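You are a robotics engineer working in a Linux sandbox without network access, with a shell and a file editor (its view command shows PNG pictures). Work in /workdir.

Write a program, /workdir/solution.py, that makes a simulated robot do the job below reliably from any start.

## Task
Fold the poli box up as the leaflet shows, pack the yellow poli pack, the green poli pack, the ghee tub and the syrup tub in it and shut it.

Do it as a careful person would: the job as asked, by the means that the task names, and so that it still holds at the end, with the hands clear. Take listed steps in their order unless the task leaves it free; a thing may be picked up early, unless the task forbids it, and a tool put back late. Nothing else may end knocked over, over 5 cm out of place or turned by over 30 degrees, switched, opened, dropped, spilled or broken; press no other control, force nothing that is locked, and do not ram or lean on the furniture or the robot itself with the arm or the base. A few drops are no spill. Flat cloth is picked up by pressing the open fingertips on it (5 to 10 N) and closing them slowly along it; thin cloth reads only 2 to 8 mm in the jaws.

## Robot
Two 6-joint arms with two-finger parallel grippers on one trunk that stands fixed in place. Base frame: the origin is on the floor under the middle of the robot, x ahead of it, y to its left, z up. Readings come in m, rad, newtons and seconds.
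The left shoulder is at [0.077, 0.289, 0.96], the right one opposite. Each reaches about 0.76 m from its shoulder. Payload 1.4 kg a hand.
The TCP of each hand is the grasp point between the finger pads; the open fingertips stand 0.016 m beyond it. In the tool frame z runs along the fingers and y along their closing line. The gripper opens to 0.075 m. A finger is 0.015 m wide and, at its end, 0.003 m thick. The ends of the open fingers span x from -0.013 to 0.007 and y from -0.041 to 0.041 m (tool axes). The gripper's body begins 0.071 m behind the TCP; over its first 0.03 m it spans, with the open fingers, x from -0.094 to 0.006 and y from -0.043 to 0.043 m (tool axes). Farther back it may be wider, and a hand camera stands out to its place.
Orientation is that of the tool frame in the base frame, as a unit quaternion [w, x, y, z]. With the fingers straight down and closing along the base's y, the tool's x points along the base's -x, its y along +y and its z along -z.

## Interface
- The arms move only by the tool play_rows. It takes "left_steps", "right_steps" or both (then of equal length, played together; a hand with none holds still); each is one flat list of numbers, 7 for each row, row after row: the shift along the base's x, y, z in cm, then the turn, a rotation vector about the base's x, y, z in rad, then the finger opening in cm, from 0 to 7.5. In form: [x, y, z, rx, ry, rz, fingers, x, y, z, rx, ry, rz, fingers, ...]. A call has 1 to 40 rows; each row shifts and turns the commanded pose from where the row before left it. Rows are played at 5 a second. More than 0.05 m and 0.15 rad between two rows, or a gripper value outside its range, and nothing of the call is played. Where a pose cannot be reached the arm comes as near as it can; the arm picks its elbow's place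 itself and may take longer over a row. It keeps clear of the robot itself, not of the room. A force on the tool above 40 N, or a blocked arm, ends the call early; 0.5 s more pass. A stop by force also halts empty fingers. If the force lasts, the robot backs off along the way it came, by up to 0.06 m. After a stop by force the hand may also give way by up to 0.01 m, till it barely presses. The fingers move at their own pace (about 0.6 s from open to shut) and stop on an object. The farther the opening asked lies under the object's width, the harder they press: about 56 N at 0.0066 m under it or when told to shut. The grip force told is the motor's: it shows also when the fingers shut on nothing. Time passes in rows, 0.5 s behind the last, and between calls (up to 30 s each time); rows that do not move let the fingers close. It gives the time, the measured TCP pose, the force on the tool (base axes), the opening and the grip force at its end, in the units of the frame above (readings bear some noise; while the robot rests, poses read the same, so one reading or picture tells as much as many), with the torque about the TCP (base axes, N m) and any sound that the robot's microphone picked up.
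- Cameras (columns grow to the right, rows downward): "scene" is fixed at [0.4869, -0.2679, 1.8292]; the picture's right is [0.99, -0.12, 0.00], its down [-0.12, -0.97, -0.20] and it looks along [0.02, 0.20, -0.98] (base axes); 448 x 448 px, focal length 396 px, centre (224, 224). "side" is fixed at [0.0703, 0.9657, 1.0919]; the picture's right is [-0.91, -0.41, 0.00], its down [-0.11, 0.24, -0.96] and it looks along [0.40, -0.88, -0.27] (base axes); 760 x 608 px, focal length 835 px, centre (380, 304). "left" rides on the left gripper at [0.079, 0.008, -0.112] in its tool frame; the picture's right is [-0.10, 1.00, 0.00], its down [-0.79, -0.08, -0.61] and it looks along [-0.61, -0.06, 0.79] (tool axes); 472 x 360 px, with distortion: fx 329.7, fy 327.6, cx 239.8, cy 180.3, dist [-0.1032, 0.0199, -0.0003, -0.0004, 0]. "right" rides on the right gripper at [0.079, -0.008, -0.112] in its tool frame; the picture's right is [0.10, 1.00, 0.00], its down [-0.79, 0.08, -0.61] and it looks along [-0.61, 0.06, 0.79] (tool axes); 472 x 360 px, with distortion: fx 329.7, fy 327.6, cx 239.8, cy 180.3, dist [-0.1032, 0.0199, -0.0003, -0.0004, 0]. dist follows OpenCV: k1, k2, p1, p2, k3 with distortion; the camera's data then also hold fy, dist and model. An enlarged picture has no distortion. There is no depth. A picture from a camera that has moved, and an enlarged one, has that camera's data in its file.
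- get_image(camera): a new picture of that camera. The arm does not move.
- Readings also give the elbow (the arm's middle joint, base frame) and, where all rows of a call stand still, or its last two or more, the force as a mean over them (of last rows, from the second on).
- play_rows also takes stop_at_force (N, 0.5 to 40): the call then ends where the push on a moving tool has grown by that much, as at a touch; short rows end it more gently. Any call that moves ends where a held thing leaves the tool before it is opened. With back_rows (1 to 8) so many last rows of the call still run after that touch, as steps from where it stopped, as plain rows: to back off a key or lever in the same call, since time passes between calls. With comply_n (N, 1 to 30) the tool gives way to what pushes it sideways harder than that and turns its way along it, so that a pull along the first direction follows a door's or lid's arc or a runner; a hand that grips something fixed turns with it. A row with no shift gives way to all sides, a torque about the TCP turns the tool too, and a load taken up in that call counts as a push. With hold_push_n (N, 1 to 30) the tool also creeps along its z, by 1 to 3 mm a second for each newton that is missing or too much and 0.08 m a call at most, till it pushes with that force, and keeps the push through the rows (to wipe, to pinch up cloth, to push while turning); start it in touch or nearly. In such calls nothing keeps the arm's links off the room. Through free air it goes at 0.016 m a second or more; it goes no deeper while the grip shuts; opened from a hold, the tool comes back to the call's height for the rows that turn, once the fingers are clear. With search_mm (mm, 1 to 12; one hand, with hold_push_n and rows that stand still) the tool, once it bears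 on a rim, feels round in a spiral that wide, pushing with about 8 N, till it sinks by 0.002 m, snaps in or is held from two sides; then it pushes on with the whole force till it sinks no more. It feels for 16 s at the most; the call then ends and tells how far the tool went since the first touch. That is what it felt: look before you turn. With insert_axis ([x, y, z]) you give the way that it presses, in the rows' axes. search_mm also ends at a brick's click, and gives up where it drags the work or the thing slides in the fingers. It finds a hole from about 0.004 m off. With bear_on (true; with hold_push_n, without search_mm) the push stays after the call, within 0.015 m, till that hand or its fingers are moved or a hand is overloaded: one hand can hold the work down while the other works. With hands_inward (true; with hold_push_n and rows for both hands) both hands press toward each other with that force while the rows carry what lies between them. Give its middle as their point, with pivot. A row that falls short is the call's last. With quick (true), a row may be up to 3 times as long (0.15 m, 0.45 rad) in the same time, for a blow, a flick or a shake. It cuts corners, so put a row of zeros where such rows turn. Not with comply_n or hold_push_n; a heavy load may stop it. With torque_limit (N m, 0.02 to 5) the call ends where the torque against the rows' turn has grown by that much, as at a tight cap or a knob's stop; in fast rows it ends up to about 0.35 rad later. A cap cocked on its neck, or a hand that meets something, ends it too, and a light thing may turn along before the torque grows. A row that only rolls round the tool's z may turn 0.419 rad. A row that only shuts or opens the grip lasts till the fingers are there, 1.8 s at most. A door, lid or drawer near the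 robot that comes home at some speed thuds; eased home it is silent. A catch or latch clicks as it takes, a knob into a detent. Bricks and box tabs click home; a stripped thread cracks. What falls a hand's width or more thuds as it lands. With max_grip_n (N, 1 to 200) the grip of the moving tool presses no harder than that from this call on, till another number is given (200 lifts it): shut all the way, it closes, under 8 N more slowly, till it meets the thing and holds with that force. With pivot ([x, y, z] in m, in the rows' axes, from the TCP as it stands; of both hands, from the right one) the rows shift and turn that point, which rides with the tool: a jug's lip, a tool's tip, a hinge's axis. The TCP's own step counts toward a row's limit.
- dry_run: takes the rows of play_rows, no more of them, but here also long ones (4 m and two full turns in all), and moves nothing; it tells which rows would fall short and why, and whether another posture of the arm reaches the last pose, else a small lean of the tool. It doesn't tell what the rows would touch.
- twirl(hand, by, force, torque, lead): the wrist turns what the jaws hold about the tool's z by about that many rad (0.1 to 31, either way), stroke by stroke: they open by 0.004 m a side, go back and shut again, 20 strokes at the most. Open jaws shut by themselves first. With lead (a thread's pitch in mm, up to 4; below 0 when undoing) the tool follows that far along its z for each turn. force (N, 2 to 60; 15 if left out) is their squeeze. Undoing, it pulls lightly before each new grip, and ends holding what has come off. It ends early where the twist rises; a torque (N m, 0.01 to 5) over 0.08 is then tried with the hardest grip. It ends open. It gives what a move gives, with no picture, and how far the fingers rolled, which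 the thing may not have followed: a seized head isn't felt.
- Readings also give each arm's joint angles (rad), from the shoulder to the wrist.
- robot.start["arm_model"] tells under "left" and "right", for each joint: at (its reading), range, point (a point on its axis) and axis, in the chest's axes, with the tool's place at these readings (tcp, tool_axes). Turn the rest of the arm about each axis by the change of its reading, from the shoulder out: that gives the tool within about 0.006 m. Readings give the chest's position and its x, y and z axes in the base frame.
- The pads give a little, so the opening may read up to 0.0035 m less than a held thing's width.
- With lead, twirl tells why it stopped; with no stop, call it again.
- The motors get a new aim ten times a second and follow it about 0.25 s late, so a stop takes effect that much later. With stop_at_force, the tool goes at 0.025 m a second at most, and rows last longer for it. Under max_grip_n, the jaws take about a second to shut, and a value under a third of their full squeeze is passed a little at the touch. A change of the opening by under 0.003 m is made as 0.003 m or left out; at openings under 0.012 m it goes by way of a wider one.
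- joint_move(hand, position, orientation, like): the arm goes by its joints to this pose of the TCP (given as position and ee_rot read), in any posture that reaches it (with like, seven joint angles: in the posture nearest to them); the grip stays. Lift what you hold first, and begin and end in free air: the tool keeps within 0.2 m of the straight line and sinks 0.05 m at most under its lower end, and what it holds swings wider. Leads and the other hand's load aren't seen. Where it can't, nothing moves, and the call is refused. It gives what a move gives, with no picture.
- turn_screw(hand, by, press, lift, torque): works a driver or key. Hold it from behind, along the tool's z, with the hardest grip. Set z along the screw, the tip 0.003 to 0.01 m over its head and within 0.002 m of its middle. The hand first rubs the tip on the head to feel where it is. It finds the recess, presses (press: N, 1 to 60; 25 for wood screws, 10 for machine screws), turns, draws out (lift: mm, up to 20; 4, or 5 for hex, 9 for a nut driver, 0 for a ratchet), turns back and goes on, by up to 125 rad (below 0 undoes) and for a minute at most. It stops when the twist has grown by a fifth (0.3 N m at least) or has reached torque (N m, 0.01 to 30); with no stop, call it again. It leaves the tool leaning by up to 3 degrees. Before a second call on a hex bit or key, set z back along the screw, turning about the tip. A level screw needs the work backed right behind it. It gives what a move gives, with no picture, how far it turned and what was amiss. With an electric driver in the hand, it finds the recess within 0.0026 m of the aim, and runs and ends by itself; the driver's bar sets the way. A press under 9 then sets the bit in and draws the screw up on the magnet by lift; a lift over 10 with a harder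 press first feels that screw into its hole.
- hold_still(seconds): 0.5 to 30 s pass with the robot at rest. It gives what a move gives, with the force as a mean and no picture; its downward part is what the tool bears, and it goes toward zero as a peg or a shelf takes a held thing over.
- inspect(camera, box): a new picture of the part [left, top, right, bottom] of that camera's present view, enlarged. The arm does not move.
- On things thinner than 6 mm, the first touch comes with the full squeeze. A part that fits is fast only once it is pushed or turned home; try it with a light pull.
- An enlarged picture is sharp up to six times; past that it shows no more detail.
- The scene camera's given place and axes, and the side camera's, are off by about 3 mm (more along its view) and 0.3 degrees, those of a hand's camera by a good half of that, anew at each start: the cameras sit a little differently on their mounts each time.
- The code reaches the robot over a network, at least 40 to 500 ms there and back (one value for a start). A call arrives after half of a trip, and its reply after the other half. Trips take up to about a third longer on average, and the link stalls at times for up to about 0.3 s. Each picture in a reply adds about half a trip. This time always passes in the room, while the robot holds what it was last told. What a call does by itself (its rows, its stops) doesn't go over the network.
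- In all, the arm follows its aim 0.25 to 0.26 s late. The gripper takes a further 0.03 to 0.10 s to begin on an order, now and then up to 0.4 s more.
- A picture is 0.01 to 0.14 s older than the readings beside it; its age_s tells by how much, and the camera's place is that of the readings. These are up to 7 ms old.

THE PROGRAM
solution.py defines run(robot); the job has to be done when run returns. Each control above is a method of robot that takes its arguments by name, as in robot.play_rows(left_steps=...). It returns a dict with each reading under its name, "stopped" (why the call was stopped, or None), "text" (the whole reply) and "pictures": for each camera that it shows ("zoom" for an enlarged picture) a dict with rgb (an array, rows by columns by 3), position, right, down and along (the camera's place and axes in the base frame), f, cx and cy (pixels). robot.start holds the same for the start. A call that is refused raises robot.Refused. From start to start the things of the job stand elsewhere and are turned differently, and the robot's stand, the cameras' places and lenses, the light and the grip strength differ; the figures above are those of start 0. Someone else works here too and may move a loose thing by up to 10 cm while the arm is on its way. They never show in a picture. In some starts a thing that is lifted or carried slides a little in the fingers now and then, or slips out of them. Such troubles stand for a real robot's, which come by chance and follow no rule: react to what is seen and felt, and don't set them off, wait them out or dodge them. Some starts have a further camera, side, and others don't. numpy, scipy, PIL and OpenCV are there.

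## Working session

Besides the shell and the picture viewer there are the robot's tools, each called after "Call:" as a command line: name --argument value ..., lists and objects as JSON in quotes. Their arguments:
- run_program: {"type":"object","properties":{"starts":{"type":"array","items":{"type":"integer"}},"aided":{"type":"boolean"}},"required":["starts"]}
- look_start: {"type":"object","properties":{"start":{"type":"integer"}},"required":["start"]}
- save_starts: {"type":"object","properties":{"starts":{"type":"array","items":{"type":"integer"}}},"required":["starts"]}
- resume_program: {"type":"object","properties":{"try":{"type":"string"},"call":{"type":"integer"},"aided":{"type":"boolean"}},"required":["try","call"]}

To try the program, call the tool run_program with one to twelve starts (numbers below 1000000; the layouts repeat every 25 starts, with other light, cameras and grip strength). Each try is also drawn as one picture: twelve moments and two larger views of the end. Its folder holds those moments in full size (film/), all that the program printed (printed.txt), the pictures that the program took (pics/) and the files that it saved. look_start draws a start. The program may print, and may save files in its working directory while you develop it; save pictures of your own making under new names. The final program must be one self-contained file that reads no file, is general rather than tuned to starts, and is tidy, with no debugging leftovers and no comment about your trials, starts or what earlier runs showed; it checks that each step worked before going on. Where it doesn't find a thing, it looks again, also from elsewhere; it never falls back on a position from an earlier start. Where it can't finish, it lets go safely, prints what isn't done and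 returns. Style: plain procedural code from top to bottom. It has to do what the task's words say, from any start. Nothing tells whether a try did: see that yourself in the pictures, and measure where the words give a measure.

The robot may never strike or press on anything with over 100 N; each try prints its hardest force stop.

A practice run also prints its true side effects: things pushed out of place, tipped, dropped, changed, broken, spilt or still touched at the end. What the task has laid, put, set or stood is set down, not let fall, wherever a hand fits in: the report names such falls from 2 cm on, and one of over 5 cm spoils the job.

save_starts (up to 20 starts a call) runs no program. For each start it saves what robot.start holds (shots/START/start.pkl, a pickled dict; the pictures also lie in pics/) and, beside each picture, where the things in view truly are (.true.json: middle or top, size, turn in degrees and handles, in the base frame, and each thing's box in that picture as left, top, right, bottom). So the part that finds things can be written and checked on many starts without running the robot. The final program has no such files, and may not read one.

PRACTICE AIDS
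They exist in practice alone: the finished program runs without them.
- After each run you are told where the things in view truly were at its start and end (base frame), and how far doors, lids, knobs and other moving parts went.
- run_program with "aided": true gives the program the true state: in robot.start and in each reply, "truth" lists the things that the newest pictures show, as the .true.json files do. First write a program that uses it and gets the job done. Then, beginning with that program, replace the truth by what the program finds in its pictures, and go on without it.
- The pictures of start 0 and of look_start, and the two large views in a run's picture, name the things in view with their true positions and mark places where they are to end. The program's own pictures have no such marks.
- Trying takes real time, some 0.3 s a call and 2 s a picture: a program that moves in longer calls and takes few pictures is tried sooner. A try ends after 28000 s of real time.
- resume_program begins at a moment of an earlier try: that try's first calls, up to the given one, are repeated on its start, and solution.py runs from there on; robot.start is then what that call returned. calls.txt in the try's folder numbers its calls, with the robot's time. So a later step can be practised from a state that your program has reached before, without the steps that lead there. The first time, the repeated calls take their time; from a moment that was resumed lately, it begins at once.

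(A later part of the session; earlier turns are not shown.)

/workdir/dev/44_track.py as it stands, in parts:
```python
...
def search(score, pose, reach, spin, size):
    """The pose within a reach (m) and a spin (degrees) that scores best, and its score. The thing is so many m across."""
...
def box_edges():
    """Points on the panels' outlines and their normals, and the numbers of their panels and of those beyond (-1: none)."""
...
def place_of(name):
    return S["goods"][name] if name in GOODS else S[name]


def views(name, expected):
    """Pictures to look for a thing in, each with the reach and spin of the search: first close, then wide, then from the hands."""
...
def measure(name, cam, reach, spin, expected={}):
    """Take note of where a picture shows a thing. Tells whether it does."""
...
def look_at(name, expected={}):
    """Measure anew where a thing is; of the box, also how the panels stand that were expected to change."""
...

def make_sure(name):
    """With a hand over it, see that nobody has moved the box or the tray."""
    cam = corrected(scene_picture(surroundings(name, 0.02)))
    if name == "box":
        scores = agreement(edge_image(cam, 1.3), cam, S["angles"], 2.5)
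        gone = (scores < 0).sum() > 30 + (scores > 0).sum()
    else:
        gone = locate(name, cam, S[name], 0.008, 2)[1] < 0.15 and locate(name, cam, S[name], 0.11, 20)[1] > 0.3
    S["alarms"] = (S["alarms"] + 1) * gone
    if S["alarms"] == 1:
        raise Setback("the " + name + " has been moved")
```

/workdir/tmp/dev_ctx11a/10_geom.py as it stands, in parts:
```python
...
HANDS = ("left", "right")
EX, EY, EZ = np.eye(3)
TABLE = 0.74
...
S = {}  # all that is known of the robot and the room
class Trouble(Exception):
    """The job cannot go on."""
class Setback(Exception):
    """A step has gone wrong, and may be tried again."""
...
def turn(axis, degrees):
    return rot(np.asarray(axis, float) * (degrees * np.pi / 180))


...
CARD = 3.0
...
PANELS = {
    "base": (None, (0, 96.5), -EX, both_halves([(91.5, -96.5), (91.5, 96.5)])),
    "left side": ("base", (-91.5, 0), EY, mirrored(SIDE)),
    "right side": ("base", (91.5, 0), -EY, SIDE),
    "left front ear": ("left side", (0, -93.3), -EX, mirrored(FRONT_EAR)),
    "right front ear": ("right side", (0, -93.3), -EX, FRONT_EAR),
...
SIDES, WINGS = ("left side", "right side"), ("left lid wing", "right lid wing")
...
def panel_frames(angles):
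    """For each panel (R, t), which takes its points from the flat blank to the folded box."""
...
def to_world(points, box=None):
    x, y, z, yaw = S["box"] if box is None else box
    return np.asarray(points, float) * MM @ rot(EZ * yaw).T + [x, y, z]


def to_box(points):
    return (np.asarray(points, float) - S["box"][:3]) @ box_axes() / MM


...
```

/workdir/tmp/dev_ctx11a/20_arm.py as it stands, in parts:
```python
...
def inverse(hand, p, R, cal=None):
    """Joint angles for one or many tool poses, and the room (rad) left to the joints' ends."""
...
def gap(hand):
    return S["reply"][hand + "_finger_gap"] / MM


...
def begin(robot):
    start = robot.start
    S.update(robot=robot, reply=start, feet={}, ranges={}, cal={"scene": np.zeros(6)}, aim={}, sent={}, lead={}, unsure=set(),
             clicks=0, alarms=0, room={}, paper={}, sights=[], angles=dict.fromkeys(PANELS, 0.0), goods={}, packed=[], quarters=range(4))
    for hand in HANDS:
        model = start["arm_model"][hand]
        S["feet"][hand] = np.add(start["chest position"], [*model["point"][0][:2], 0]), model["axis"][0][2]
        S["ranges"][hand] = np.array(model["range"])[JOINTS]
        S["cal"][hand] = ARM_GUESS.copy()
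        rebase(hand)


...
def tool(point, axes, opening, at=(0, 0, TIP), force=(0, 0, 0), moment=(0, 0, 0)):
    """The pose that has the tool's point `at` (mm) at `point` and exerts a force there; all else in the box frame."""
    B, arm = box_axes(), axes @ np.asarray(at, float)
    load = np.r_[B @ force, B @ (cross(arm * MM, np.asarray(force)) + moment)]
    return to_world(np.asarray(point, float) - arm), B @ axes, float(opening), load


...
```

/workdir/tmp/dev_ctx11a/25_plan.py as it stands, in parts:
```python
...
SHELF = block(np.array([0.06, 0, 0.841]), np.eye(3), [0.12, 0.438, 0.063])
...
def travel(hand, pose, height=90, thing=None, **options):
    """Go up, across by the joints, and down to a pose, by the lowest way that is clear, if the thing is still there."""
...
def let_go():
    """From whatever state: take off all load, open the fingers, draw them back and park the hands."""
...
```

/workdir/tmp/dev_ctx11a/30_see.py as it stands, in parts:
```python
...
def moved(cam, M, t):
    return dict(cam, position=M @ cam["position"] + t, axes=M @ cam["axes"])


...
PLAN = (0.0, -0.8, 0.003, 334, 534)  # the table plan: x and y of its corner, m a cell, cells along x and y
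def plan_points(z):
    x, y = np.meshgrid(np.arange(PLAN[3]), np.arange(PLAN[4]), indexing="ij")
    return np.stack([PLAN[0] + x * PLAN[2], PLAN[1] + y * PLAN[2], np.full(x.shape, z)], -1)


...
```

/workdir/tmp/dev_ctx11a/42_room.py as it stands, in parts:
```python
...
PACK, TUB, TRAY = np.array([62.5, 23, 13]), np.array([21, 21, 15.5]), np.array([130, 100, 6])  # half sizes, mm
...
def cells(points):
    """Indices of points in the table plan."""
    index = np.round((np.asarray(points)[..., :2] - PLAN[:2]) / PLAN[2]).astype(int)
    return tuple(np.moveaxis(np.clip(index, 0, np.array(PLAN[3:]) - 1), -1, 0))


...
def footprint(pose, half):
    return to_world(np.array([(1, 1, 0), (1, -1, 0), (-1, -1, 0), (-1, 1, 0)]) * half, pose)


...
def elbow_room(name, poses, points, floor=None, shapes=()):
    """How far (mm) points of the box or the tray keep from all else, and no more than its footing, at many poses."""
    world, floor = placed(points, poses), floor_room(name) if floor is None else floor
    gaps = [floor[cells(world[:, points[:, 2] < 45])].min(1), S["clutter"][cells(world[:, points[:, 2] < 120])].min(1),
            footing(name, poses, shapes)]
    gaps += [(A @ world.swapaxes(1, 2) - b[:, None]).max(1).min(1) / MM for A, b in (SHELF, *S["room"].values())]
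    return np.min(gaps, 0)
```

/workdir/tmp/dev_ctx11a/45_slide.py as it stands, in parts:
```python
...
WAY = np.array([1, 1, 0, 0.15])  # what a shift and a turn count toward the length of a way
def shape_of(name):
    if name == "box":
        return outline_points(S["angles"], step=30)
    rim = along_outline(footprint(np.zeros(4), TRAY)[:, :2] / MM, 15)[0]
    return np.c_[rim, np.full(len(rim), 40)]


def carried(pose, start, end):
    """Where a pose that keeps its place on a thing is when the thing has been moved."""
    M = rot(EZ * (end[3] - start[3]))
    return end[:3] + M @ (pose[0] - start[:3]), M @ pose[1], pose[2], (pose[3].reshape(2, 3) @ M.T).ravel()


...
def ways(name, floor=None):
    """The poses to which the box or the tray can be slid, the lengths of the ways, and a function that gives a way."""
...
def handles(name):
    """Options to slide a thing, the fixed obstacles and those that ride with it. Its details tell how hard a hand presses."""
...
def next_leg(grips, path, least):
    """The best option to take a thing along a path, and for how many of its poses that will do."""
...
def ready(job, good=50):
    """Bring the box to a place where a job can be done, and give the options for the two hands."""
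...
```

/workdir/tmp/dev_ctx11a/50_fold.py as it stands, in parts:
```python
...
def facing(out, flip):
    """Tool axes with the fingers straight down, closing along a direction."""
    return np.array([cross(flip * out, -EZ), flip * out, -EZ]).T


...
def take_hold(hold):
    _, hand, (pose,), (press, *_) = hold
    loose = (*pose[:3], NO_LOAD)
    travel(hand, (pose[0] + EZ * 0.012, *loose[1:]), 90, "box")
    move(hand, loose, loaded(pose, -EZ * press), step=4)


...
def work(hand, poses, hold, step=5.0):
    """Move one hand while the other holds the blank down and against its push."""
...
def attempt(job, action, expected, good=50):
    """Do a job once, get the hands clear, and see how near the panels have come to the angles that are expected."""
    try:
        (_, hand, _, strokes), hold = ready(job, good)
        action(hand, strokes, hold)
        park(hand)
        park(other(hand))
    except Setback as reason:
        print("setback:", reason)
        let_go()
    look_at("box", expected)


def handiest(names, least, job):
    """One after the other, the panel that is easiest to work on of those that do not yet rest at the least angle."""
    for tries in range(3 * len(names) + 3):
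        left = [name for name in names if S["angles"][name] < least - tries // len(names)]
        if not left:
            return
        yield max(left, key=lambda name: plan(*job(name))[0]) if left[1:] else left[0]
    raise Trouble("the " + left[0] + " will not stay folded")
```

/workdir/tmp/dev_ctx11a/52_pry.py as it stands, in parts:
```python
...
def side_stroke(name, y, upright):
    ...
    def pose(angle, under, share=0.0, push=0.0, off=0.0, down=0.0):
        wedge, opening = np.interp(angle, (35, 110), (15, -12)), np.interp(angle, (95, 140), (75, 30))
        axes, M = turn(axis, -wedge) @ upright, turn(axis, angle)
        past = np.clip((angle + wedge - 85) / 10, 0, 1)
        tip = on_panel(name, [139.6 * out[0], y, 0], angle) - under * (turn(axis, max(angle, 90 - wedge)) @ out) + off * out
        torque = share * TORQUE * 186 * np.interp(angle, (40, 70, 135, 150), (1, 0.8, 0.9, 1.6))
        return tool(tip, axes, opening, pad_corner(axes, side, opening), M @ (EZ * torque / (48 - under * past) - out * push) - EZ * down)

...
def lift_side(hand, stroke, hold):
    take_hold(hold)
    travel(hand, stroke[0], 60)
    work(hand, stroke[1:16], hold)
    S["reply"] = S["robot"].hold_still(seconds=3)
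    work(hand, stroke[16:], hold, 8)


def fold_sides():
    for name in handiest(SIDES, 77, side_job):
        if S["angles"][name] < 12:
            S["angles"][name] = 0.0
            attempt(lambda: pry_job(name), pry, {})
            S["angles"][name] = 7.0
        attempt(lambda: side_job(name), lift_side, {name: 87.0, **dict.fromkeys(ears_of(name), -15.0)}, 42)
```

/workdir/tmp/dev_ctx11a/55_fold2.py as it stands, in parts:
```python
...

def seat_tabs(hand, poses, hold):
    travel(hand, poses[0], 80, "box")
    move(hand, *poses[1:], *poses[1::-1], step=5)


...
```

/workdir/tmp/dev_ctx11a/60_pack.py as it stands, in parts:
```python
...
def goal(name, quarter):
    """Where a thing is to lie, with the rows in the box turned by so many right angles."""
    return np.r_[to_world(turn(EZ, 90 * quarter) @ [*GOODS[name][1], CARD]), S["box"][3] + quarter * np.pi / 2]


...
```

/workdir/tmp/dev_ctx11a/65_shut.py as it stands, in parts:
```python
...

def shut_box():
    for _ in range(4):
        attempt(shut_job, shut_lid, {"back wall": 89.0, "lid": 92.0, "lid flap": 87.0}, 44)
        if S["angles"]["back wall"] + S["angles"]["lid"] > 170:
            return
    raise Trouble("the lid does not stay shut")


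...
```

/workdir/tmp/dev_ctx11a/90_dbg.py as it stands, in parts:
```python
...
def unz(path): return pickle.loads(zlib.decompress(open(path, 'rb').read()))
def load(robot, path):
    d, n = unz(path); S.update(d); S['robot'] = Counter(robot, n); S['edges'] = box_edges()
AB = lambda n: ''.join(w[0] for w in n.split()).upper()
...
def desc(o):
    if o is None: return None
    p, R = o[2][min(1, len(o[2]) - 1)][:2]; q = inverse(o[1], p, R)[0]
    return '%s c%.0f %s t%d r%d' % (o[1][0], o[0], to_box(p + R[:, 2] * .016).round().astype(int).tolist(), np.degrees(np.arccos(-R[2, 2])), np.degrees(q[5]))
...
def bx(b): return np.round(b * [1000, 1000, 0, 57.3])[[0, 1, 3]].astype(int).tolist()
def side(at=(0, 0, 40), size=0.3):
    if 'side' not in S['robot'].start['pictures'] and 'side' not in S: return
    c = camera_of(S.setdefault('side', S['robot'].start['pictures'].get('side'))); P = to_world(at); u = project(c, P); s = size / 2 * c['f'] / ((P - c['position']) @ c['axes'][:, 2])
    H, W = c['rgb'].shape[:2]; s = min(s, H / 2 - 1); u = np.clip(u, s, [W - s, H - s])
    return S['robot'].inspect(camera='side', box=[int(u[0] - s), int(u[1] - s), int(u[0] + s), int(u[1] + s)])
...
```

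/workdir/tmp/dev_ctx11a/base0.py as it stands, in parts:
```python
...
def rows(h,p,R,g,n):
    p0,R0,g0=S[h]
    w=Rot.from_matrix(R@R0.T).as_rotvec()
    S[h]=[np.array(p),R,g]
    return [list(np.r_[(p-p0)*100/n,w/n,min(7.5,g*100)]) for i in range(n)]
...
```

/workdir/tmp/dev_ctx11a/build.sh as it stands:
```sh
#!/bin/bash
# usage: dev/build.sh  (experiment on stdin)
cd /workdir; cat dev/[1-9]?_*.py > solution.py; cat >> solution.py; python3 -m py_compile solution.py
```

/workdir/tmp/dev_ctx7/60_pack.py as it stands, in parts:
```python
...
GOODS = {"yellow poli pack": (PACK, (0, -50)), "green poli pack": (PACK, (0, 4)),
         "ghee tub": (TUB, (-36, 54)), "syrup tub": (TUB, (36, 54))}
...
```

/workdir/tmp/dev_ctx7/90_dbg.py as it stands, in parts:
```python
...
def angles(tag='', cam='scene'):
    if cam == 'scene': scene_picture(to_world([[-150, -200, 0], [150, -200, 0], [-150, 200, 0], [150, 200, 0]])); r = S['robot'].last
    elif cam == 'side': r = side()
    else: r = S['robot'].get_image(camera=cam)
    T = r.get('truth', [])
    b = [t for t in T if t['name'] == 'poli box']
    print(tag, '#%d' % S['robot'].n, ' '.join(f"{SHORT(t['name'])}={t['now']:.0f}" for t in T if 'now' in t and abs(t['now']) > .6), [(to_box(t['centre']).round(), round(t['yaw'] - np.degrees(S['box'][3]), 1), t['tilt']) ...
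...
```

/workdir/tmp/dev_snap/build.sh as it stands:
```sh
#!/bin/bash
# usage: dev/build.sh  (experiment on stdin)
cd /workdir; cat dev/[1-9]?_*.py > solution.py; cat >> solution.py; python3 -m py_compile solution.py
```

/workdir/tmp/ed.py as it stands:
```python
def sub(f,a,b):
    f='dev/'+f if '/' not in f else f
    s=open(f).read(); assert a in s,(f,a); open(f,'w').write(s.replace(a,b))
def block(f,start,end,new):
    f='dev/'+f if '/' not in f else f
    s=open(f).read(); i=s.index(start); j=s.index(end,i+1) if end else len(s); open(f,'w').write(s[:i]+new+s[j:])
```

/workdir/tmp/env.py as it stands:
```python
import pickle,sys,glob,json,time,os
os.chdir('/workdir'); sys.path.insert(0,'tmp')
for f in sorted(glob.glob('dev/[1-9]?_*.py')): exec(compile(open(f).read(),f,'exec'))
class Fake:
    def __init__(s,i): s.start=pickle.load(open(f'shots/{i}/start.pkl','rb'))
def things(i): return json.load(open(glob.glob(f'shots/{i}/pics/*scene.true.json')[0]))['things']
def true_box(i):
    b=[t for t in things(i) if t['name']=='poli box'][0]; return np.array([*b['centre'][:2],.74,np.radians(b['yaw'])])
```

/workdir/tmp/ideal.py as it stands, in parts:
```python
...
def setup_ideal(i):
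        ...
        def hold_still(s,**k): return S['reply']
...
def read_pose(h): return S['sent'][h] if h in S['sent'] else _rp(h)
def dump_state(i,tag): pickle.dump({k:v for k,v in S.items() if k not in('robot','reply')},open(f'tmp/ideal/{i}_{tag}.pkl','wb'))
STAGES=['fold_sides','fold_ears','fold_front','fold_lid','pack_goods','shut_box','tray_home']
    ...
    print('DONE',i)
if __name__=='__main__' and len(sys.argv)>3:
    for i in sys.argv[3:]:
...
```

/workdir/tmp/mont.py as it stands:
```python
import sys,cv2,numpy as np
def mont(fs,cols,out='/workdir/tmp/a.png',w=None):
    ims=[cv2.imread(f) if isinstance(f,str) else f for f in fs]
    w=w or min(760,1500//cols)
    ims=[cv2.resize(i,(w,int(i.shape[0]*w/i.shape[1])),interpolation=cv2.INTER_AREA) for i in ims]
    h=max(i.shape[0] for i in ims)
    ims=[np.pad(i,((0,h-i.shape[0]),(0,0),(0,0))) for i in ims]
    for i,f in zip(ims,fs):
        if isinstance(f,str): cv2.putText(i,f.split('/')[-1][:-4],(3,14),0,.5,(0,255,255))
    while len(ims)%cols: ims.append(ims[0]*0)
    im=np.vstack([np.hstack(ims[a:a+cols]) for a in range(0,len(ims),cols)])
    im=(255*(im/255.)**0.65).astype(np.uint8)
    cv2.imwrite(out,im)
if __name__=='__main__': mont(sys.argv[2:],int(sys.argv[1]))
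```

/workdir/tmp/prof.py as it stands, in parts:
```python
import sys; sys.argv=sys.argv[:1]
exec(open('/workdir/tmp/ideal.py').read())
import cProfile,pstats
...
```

View /workdir/tmp/a.png

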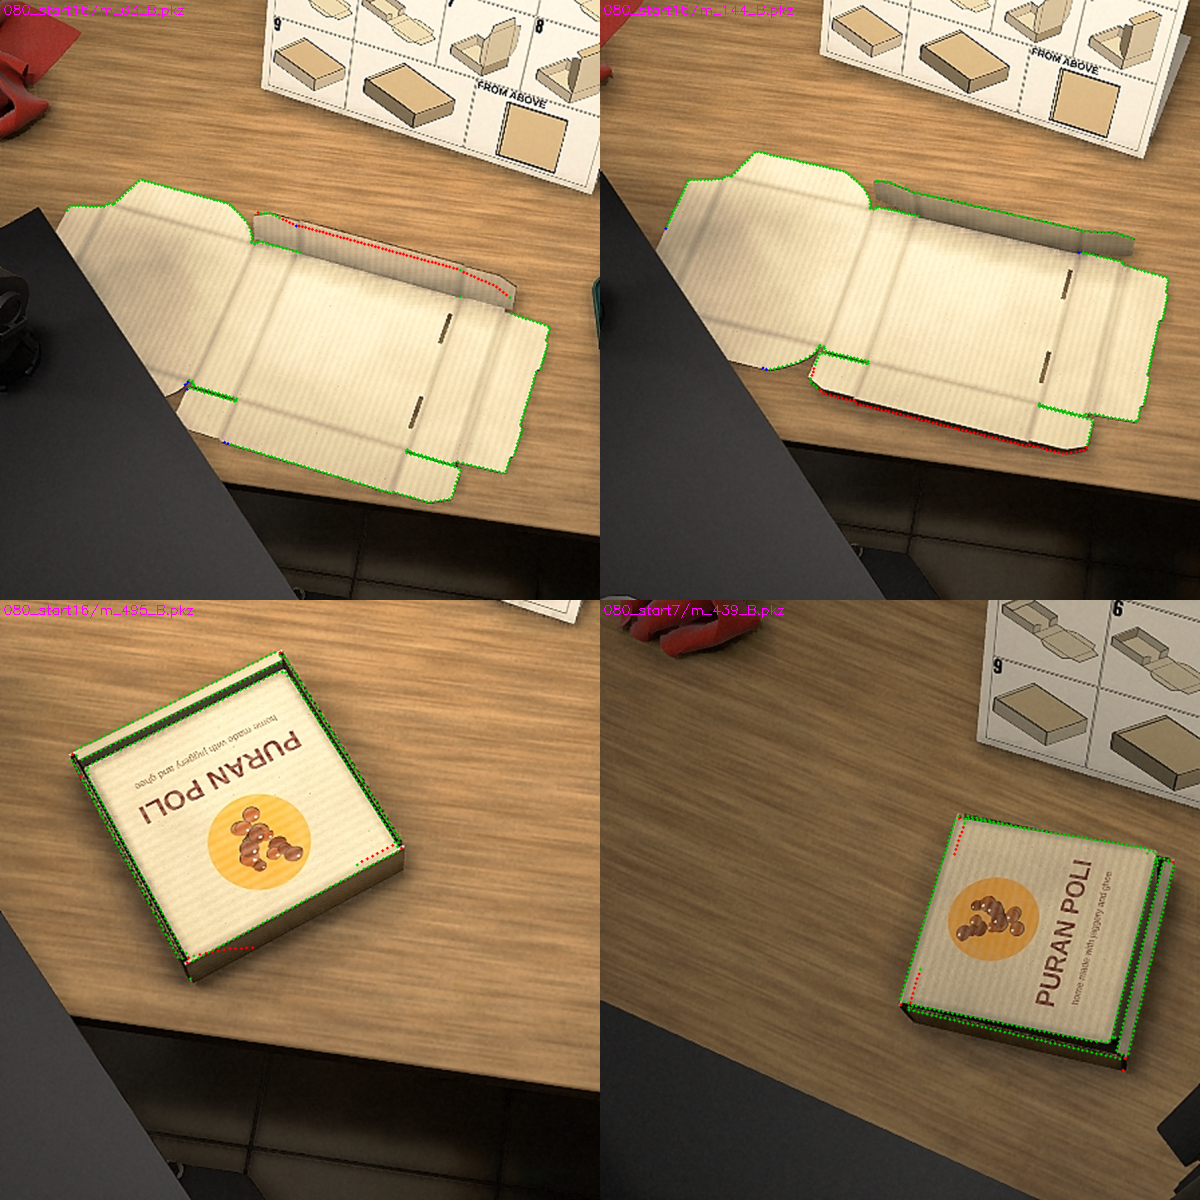

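```bash
cd /workdir; cat > tmp/e1.py <<'E'
exec(open('tmp/ed.py').read())
block('44_track.py','    for cam, reach, spin in views(name, expected):\n        if measure','    raise Trouble("the " + name + " is not to be seen")','''    start, before = place_of(name), dict(S["angles"])
    for cam, reach, spin in views(name, expected):
        if measure(name, cam, reach, spin, expected):
            if reach > 0.1 or np.linalg.norm((place_of(name) - start) * WAY) > 0.024:
                found, S["angles"] = S["angles"], before
                if not measure(name, *next(views(name, expected)), expected):
                    S["angles"] = found
            return
''')
E
python3 tmp/e1.py; dev/build.sh <<'E'
def run(robot):
    sys.stdout = open('log.txt', 'w', buffering=1)
    load(robot,'/workdir/runs/080_start7/state_244.pkz')
    (_, hand, _, stroke), hold = ready(wall_job)
    take_hold(hold); travel(hand, stroke[0], 70)
    for a,b in ((1,5),(5,8),(8,11),(11,14),(14,16),(16,18),(18,20)):
        work(hand, stroke[a:b], hold); print(b, to_box(stroke[b-1][0]+stroke[b-1][1][:,2]*.016), stroke[b-1][2], gap(hand))
        side((0,-100,50),.25)
        r=S['robot'].get_image(camera=hand); print({AB(t['name'][9:]): round(t['now']) for t in r['truth'] if 'now' in t})
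E
```

```text
(no output)
```

Call:
resume_program --try "080_start7" --call 244 --aided true

```text
start 7: the program ran to its end; ended at 878 s after 19 calls; force stops 0; side effects: poli box is still touched; poli box front is still touched; poli box inner is still touched; picture: runs/081_start7/film.png
truly, at the start (base frame, m): poli box middle [0.359, -0.152, 0.741], turned 3.0 degrees; poli pack middle [0.31, -0.517, 0.757], turned 92.0 degrees; poli box inside top [0.359, -0.15, 0.743], turned 3.0 degrees; poli pack middle [0.39, -0.514, 0.757], turned 92.0 degrees; ghee tub middle [0.476, -0.556, 0.759], turned 92.0 degrees; syrup tub middle [0.473, -0.466, 0.759], turned 92.0 degrees; poli box left back ear middle [0.237, -0.038, 0.741], turned to 0.0 degrees (shut 90.0, open 0.0); poli box back wall middle [0.352, -0.031, 0.741], turned to -0.0 degrees (shut 90.0, open 0.0); poli box left lid wing middle [0.24, 0.081, 0.741], turned to 0.0 degrees (shut 90.0, open 0.0); poli box lid middle [0.346, 0.084, 0.741], turned to 0.0 degrees (shut 90.0, open 0.0); poli box left side middle [0.244, -0.158, 0.741], turned to 0.0 degrees (shut 90.0, open 0.0); poli box right back ear middle [0.468, -0.025, 0.741], turned to 0.0 degrees (shut 90.0, open 0.0); poli box right lid wing middle [0.451, 0.093, 0.741], turned to 0.0 degrees (shut 90.0, open 0.0); poli box lid flap middle [0.34, 0.195, 0.741], turned to 0.0 degrees (shut 90.0, open 0.0); poli box right side middle [0.475, -0.145, 0.741], turned to 0.0 degrees (shut 90.0, open 0.0); poli box left front ear middle [0.251, -0.281, 0.741], turned to -0.0 degrees (shut 90.0, open 0.0)
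truly, at the end (base frame, m): poli box middle [0.394, -0.061, 0.741], turned 8.0 degrees; poli pack middle [0.31, -0.517, 0.757], turned 92.0 degrees; poli box inside top [0.394, -0.059, 0.743], turned 8.0 degrees; poli pack middle [0.39, -0.514, 0.757], turned 92.0 degrees; ghee tub middle [0.476, -0.556, 0.759], turned 92.0 degrees; syrup tub middle [0.473, -0.466, 0.759], turned 92.0 degrees; poli box wall top middle [0.406, -0.152, 0.79], turned to 83.6 degrees (shut 90.0, open 0.0); poli box inner wall middle [0.403, -0.126, 0.786], turned to 16.0 degrees (shut 90.0, open 0.0); poli box front wall middle [0.407, -0.156, 0.766], turned to 91.3 degrees (shut 90.0, open 0.0); poli box left front ear middle [0.342, -0.151, 0.765], turned to 112.1 degrees (shut 90.0, open 0.0); poli box left back ear middle [0.318, 0.023, 0.765], turned to 89.9 degrees (shut 90.0, open 0.0); poli box back wall middle [0.378, 0.059, 0.741], turned to 0.1 degrees (shut 90.0, open 0.0); poli box right back ear middle [0.445, 0.04, 0.765], turned to 90.1 degrees (shut 90.0, open 0.0); poli box right front ear middle [0.468, -0.134, 0.765], turned to 112.3 degrees (shut 90.0, open 0.0); poli box left side middle [0.304, -0.073, 0.766], turned to 91.7 degrees (shut 90.0, open 0.0); poli box right side middle [0.484, -0.049, 0.766], turned to 91.7 degrees (shut 90.0, open 0.0)
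truly, parts that move: poli box left back ear turns from 90 (shut) to 0 (open) degrees: 0 at the start, -21.4 to 157.4 on the way, 89.9 at the end; poli box back wall turns from 90 (shut) to 0 (open) degrees: -0 at the start, -2.3 to 0.3 on the way, 0.1 at the end; poli box left lid wing turns from 90 (shut) to 0 (open) degrees: 0 at the start, 0 to 0.1 on the way, 0.1 at the end; poli box lid turns from 90 (shut) to 0 (open) degrees: 0 at the start, -0.2 to 0.7 on the way, -0 at the end; poli box left side turns from 90 (shut) to 0 (open) degrees: 0 at the start, 0 to 144.4 on the way, 91.7 at the end; poli box right back ear turns from 90 (shut) to 0 (open) degrees: 0 at the start, -18.5 to 156.9 on the way, 90.1 at the end; poli box right lid wing turns from 90 (shut) to 0 (open) degrees: 0 at the start, 0 to 0.2 on the way, 0.2 at the end; poli box lid flap turns from 90 (shut) to 0 (open) degrees: 0 at the start, 0 to 0 on the way, 0 at the end
```

```bash
cd /workdir; cat runs/081_start7/log.txt; ls runs/081_start7/pics | grep png | tr '\n' ' '; python3 tmp/mont.py 4 $(ls runs/081_start7/pics/*zoom.png | tail -n 7) $(ls runs/081_start7/pics/*right.png | tail -n 5)
```

```text
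  ready [398, -62, 8] merit 66 r c1 [-20, -144, 71] t14 r0 l c3 [0, 35, 6] t21 r41 cpu 0
      work lag [-1  7 -3] F [-8  3  1]
5 [ -20.  -143.6   71.4] 0.0 0.0
{'IW': 6, 'WT': 6, 'FW': 60, 'BW': 0, 'LBE': 90, 'LFE': 90, 'RBE': 90, 'LS': 81, 'RS': 83, 'RFE': 90}
      work lag [ 0  3 -3] F [-8  4 -1]
8 [-20.  -98.   80.9] 9.437711422376289 9.299999999999999
{'IW': 5, 'WT': 7, 'FW': 91, 'LFE': 96, 'BW': 0, 'LBE': 90, 'RBE': 90, 'LS': 81, 'RFE': 98, 'RS': 83}
      work lag [ 0  1 -3] F [-7  1 -6]
11 [-20.  -87.   66.3] 32.16675769248855 32.5
{'WT': 44, 'IW': 12, 'FW': 93, 'LFE': 113, 'BW': 0, 'LBE': 90, 'RBE': 90, 'LS': 80, 'RFE': 123, 'RS': 82}
      work lag [ -1 -10  14] F [ -8   6 -14]
14 [-20.  -78.8  37.6] 48.91119692355891 49.2
{'WT': 67, 'IW': 14, 'FW': 92, 'LFE': 112, 'LBE': 90, 'BW': 0, 'RBE': 90, 'RFE': 113, 'LS': 84, 'RS': 83}
      work lag [ 0 -6 20] F [-10   2 -19]
16 [-20.  -79.7  26.9] 40.47639627982067 40.199999999999996
{'WT': 83, 'IW': 14, 'FW': 91, 'LFE': 113, 'LBE': 90, 'BW': 0, 'RBE': 90, 'RFE': 114, 'LS': 91, 'RS': 91}
      work lag [ 0  0 30] F [ -5  -1 -26]
18 [-20.  -82.5  17.7] 30.86477724562211 31.2
{'WT': 85, 'IW': 14, 'FW': 91, 'LFE': 113, 'LBE': 90, 'BW': 0, 'RBE': 90, 'RFE': 113, 'LS': 92, 'RS': 92}
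      work lag [-2  8 41] F [ -9   0 -29]
20 [-20.  -87.6   5.3] 20.73831170824414 28.299999999999997
{'WT': 84, 'IW': 16, 'FW': 91, 'LFE': 112, 'LBE': 90, 'BW': 0, 'RBE': 90, 'RFE': 112, 'LS': 92, 'RS': 92}
293_zoom.png 295_zoom.png 300_right.png 302_right.png 304_right.png 307_right.png 309_right.png 311_right.png 313_right.png 
```

View /workdir/tmp/a.png

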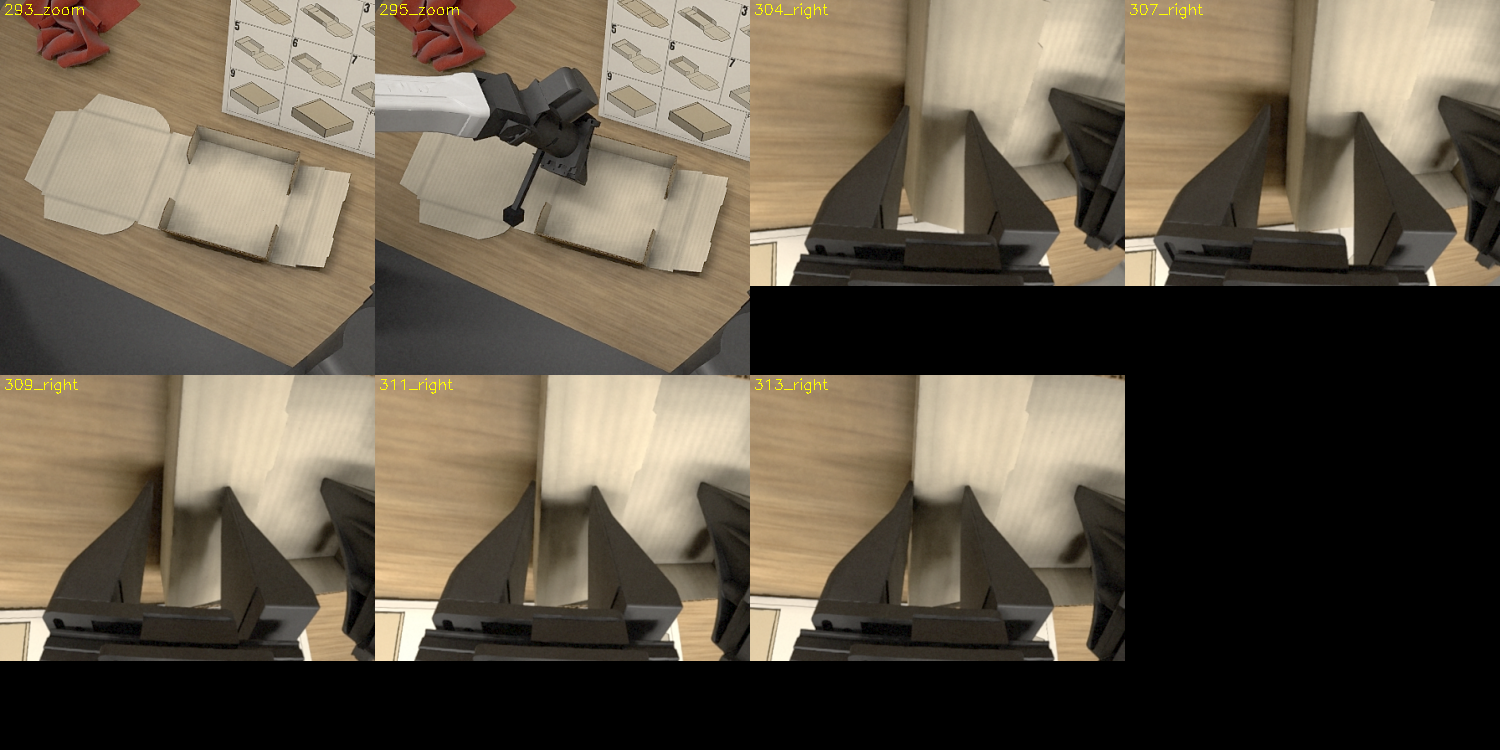

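```bash
cd /workdir; sed -n 90,98p runs/080_start1/calls.txt | cut -c1-300; grep -n ">> 96" runs/080_start1/log.txt; export OMP_NUM_THREADS=1; cat > tmp/t32.py <<'E'
exec(open('/workdir/tmp/env.py').read())
d,n=unz('runs/080_start1/state_89.pkz'); S.update(d); S['edges']=box_edges(); S['angles']['left side']=7
trays,l,route=ways('tray'); path=route(np.array([.372,-.332,.74,np.radians(-2)]))
o,c=next_leg(handles('tray'),path,0); print(desc(o),c,len(path))
for p in path[:c]:
    g=carried(o[2][1],path[0],p); q,room=inverse(o[1],*g[:2]); print(bx(p),np.degrees(q),'%.2f'%room)
print(np.degrees(S['ranges']['right'].T), np.degrees(S['cal']['right'][:6]))
E
python3 tmp/t32.py
```

```text
90 292.7 s play_rows
91 292.8 s inspect
92 293.6 s play_rows
93 296.0 s play_rows
94 297.5 s play_rows
95 301.9 s play_rows
96 303.3 s play_rows
97 304.1 s play_rows
98 306.3 s play_rows
44:   >> 96 drag/slide/_/g ["right hand out of reach, approached as far as the arm can: row 1 (row 1: the arm can't take that pose from this posture; short by 0.0 m and 0.052 rad)", 'stops so far: 1, the hardest at 40 N']
r c6 [-80, -222, 4] t11 r30 9 9
[412, -172, 8] [38.  49.2 88.9 48.5 99.7 30.5] 0.69
[412, -192, 8] [35.8 46.9 93.4 46.  99.9 28.3] 0.73
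[412, -212, 8] [ 33.5  44.8  97.4  43.6 100.2  25.9] 0.77
[392, -232, -2] [30.9 44.  99.1 44.2 99.5 33.4] 0.76
[392, -252, -2] [ 28.3  42.3 102.4  42.1  99.8  30.8] 0.80
[372, -272, -2] [ 27.   37.9 110.8  37.9  99.9  29.5] 0.87
[372, -292, -2] [ 24.   36.5 113.5  36.1 100.3  26.5] 0.91
[372, -312, -2] [ 20.9  35.2 115.9  34.4 100.6  23.3] 0.93
[372, -332, -2] [ 17.6  34.1 118.   32.8 100.9  20. ] 0.96
[[-148.  -88.    2.  -88.    2. -118.]
 [ 173.  118.  175.   88.  178.  118.]] [ 0.7 -0.2  0.1 -0.   2.3 -1. ]
```

```bash
cd /workdir; cat > tmp/e1.py <<'E'
exec(open('tmp/ed.py').read())
sub('20_arm.py','''            row = re.search(r"stopped in row (\\d+).*left the tool", reply["text"])
            if carrying or not row:
                raise Setback(reply["stopped"] or "a pose was out of reach")
            first = rows[0] + int(row[1])
''','''            row = re.search(r"stopped in row (\\d+).*left the tool", reply["text"])
            short = np.array(re.findall(r"short by ([\\d.]+) m and ([\\d.]+) rad", reply["text"]), float)
            if row and not carrying:
                first = rows[0] + int(row[1])
            elif reply["stopped"] or not len(short) or (short > [0.005, 0.07]).any():
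                raise Setback(reply["stopped"] or "a pose was out of reach")
''')
sub('44_track.py','def make_sure','''def recover(reason):
    """After a setback, get the hands clear and see whether the tray has moved."""
    print("setback:", reason)
    let_go()
    look_at("tray")


def make_sure''')
sub('50_fold.py','''        print("setback:", reason)
        let_go()
''','''        recover(reason)
''')
sub('60_pack.py','''                print("setback:", reason)
                let_go()
                look_at("tray")
''','''                recover(reason)
''')
sub('65_shut.py','''            print("setback:", reason)
            let_go()
            look_at("box")
            look_at("tray")
''','''            recover(reason)
            look_at("box")
''')
sub('52_pry.py','hold_still(seconds=3)','hold_still(seconds=25)')
sub('52_pry.py','(1, 0.8, 0.9, 1.6)','(1, 0.8, 0.9, 1.7)')
sub('52_pry.py','handiest(SIDES, 77, side_job)','handiest(SIDES, 85, side_job)')
sub('52_pry.py','{name: 87.0,','{name: 88.0,')
sub('50_fold.py','least - tries // len(names)]','least - 2 * (tries // len(names))]')
sub('20_arm.py','quarters=range(4)','quarters=(0, 1, 3)')
sub('60_pack.py','''with the rows in the box turned by so many right angles."""
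    return np.r_[to_world(turn(EZ, 90 * quarter) @ [*GOODS[name][1], CARD]),''','''with the rows in the box turned by so many right angles. The front stays free for the flap."""
    return np.r_[to_world(turn(EZ, 90 * quarter) @ [*GOODS[name][1], CARD] + EY * 9),''')
sub('65_shut.py','''def shut_box():
    for _ in range(4):
        attempt(shut_job, shut_lid, {"back wall": 89.0, "lid": 92.0, "lid flap": 87.0}, 44)
        if S["angles"]["back wall"] + S["angles"]["lid"] > 170:
            return
''','''def flush_job():
    """One fingertip presses the lid down till the other one comes to rest on the front wall."""
    works = []
    for flip in (-1, 1):
        for lean in (-35, -18, 0, 18, 35):
            axes = turn(EY, lean) @ facing(EY, flip)
            poses = [tool((0, -78, z + abs(lean) / 12), axes, 28, force=-EZ * force) for z, force in ((100, 0), (52, 2), (51, 14))]
            works += [(abs(lean) / 3, hand, poses, poses) for hand in HANDS]
    return works, []


def shut_box():
    for _ in range(6):
        ajar = 180 - S["angles"]["back wall"] - S["angles"]["lid"]
        if ajar < 2:
            return
        attempt(*((flush_job, press_down) if ajar < 14 else (shut_job, shut_lid)), {"back wall": 88.0, "lid": 93.0, "lid flap": 87.0}, 44)
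''')
sub('55_fold2.py','seat_tabs','press_down')
E
python3 tmp/e1.py; for i in 5 6 9 19 15 3; do tail -n 14 tmp/ideal/$i.txt | cut -c1-150 | uniq; echo; done
```

```text
pinch_and_turn LF=50
  ready [493, 25, 82] merit 53 r c7 [-40, 246, 197] t49 r-26 l c0 [50, 20, 5] t0 r0 cpu 1
-- fold_lid 13s rows 3608
  slide box [493, 25, 82] -> [453, 25, 132]
  slide tray [679, -234, 42] -> [679, -234, 42]
  slide box [453, 25, 132] -> [453, 25, 132]
  slide tray [679, -234, 42] -> [679, -234, 42]
  slide box [453, 25, 132] -> [453, 25, 132]
  slide tray [679, -234, 42] -> [679, -234, 42]
  slide box [453, 25, 132] -> [453, 25, 132]
  slide tray [679, -234, 42] -> [679, -234, 42]
  slide box [453, 25, 132] -> [453, 25, 132]
  slide tray [679, -234, 42] -> [679, -234, 42]
TROUBLE the yellow poli pack is not packed

pinch_and_turn LF=50
  ready [498, 11, 81] merit 54 r c7 [-40, 246, 197] t49 r-26 l c2 [0, 20, 5] t0 r85 cpu 1
-- fold_lid 10s rows 3348
  slide box [498, 11, 81] -> [478, 31, 91]
  slide tray [679, -223, 62] -> [679, -223, 62]
  slide box [478, 31, 91] -> [478, 31, 91]
  slide tray [679, -223, 62] -> [679, -223, 62]
  slide box [478, 31, 91] -> [478, 31, 91]
  slide tray [679, -223, 62] -> [679, -223, 62]
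  slide box [478, 31, 91] -> [478, 31, 91]
  slide tray [679, -223, 62] -> [679, -223, 62]
  slide box [478, 31, 91] -> [478, 31, 91]
  slide tray [679, -223, 62] -> [679, -223, 62]
TROUBLE the yellow poli pack is not packed

  slide box [450, 56, 68] -> [450, 56, 28]
  ready [450, 56, 28] merit 65 l c2 [0, 246, 197] t43 r21 r c2 [0, -20, 6] t21 r-5 cpu 3
-- fold_lid 10s rows 3728
  slide box [450, 56, 28] -> [450, 56, 28]
  slide tray [718, -217, 122] -> [718, -217, 122]
  slide box [450, 56, 28] -> [450, 56, 28]
  slide tray [718, -217, 122] -> [718, -217, 122]
  slide box [450, 56, 28] -> [450, 56, 28]
  slide tray [718, -217, 122] -> [718, -217, 122]
  slide box [450, 56, 28] -> [450, 56, 28]
  slide tray [718, -217, 122] -> [718, -217, 122]
  slide box [450, 56, 28] -> [450, 56, 28]
  slide tray [718, -217, 122] -> [718, -217, 122]
TROUBLE the yellow poli pack is not packed

  ready [503, -9, 81] merit 55 r c7 [-40, 246, 197] t49 r-28 l c3 [0, -20, 6] t21 r41 cpu 0
-- fold_lid 14s rows 3426
pack yellow poli pack r c6 [-252, -130, 14] t25 r51 r c0 [0, 50, 13] t18 r-43 -25 (-25, 2)
  slide box [503, -9, 81] -> [423, 11, 91]
  slide tray [662, -226, 41] -> [662, -226, 41]
  slide box [423, 11, 91] -> [423, 11, 91]
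  slide tray [662, -226, 41] -> [662, -226, 41]
  slide box [423, 11, 91] -> [423, 11, 91]
  slide tray [662, -226, 41] -> [662, -226, 41]
  slide box [423, 11, 91] -> [423, 11, 91]
  slide tray [662, -226, 41] -> [662, -226, 41]
  slide box [423, 11, 91] -> [423, 11, 91]
  slide tray [662, -226, 41] -> [662, -226, 41]
TROUBLE the green poli pack is not packed

pack green poli pack l c0 [-166, -260, 14] t0 r59 l c0 [0, -4, 13] t0 r15 0 (0, 2)
pack ghee tub l c0 [-206, -348, 14] t0 r68 l c0 [36, -54, 13] t0 r106 0 (0, 2)
pack syrup tub l c0 [-116, -343, 14] t0 r-111 l c0 [-36, -54, 13] t0 r110 0 (0, 2)
-- pack_goods 11s rows 4865
shut_lid BW=89 L=92 LF=87
  slide tray [433, 82, 125] -> [653, -198, 135]
  slide box [433, 399, 32] -> [393, 159, 152]
  ready [393, 159, 152] merit 51 l c10 [0, 97, 202] t20 r10 r c3 [-30, 103, 38] t26 r59 cpu 6
-- shut_box 7s rows 5331
  slide box [393, 159, 152] -> [393, 159, 152]
TROUBLE the tray is not back in its place

setback: there is no room for it
pry 
  ready [401, 271, 36] merit 70 l c0 [-112, 0, 1] t3 r-27 None cpu 0
lift_side LS=87 LFE=-15 LBE=-15
setback: there is no room for it
pry 
  ready [401, 271, 36] merit 70 l c0 [-112, 0, 1] t3 r-27 None cpu 0
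lift_side LS=87 LFE=-15 LBE=-15
setback: there is no room for it
pry 
  ready [401, 271, 36] merit 70 l c0 [-112, 0, 1] t3 r-27 None cpu 0
lift_side LS=87 LFE=-15 LBE=-15
setback: there is no room for it
TROUBLE the left side will not stay folded
```

```bash
cd /workdir; export OMP_NUM_THREADS=1; cat > tmp/pv.py <<'E'
exec(open('/workdir/tmp/ideal.py').read().split("if __name__")[0])
def st(i,tag):
    setup_ideal(i); S.update(pickle.load(open(f'tmp/ideal/{i}_{tag}.pkl','rb'))); S['quarters']=[q for q in S['quarters'] if q!=2] or [0]
def pview(extra=(),tag='',dots=()):
    im=np.zeros((*PLAN[3:],3),np.uint8); im[S['top']>0]=(70,100,130); im[S['clutter']==0]=(0,0,200)
    P=plan_points(TABLE+.02)
    for A,b in S['room'].values():
        for z in (.15,.01):
            P[...,2]=TABLE+z; im[((P@A.T-b).max(-1)<0)]=(230,230,230) if z<.1 else (150,150,150)
    P[...,2]=.84; im[(P@SHELF[0].T-SHELF[1]).max(-1)<0]//=2
    def poly(p,c): cv2.polylines(im,[np.round((np.asarray(p)[:,:2]-PLAN[:2])/PLAN[2]).astype(np.int32)[:,::-1].copy()],True,c,1)
    for d in dots: im[cells(d)]=(255,0,255)
    fr=panel_frames(S['angles'])
    for k,(R,t) in fr.items(): poly(to_world(np.c_[PANELS[k][3],np.zeros(len(PANELS[k][3]))]@R.T+t),(200,255,255))
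    poly(footprint(S['tray'],TRAY),(255,200,0)); poly(footprint(S['home'],TRAY),(120,90,0))
    for k,p in S['goods'].items(): poly(footprint(p,GOODS[k][0]),(0,255,255) if 'yel' in k else (0,255,0))
    for p in extra: poly(p,(255,0,255))
    for f,_ in S['feet'].values(): c=cells(f); cv2.circle(im,(int(c[1]),int(c[0])),int(.52/PLAN[2]),(255,255,255),1)
    im=np.ascontiguousarray(im[::-1,::-1]); cv2.putText(im,tag,(3,14),0,.5,(255,0,255),1); return im
def grid(ims,n=2):
    while len(ims)%n: ims.append(ims[0]*0)
    cv2.imwrite('tmp/a.png',np.vstack([np.hstack(ims[k:k+n]) for k in range(0,len(ims),n)]))
E
cat > tmp/t33.py <<'E'
exec(open('/workdir/tmp/pv.py').read())
ims=[]
for i in (5,6,9,19,15,3):
    st(i,'x'); trays,l,route=ways('tray'); print(i,len(trays),bx(S['tray']),elbow_room('tray',S['tray'][None],shape_of('tray')))
    ims.append(pview(tag=str(i),dots=[trays]))
grid(ims)
E
python3 tmp/t33.py
```

```text
5 166 [679, -234, 42] [22.8]
6 289 [679, -223, 62] [10.2]
9 705 [718, -217, 122] [18.6]
19 396 [662, -226, 41] [10.2]
15 724 [653, -198, 135] [10.2]
3 702 [655, -128, 52] [22.8]
```

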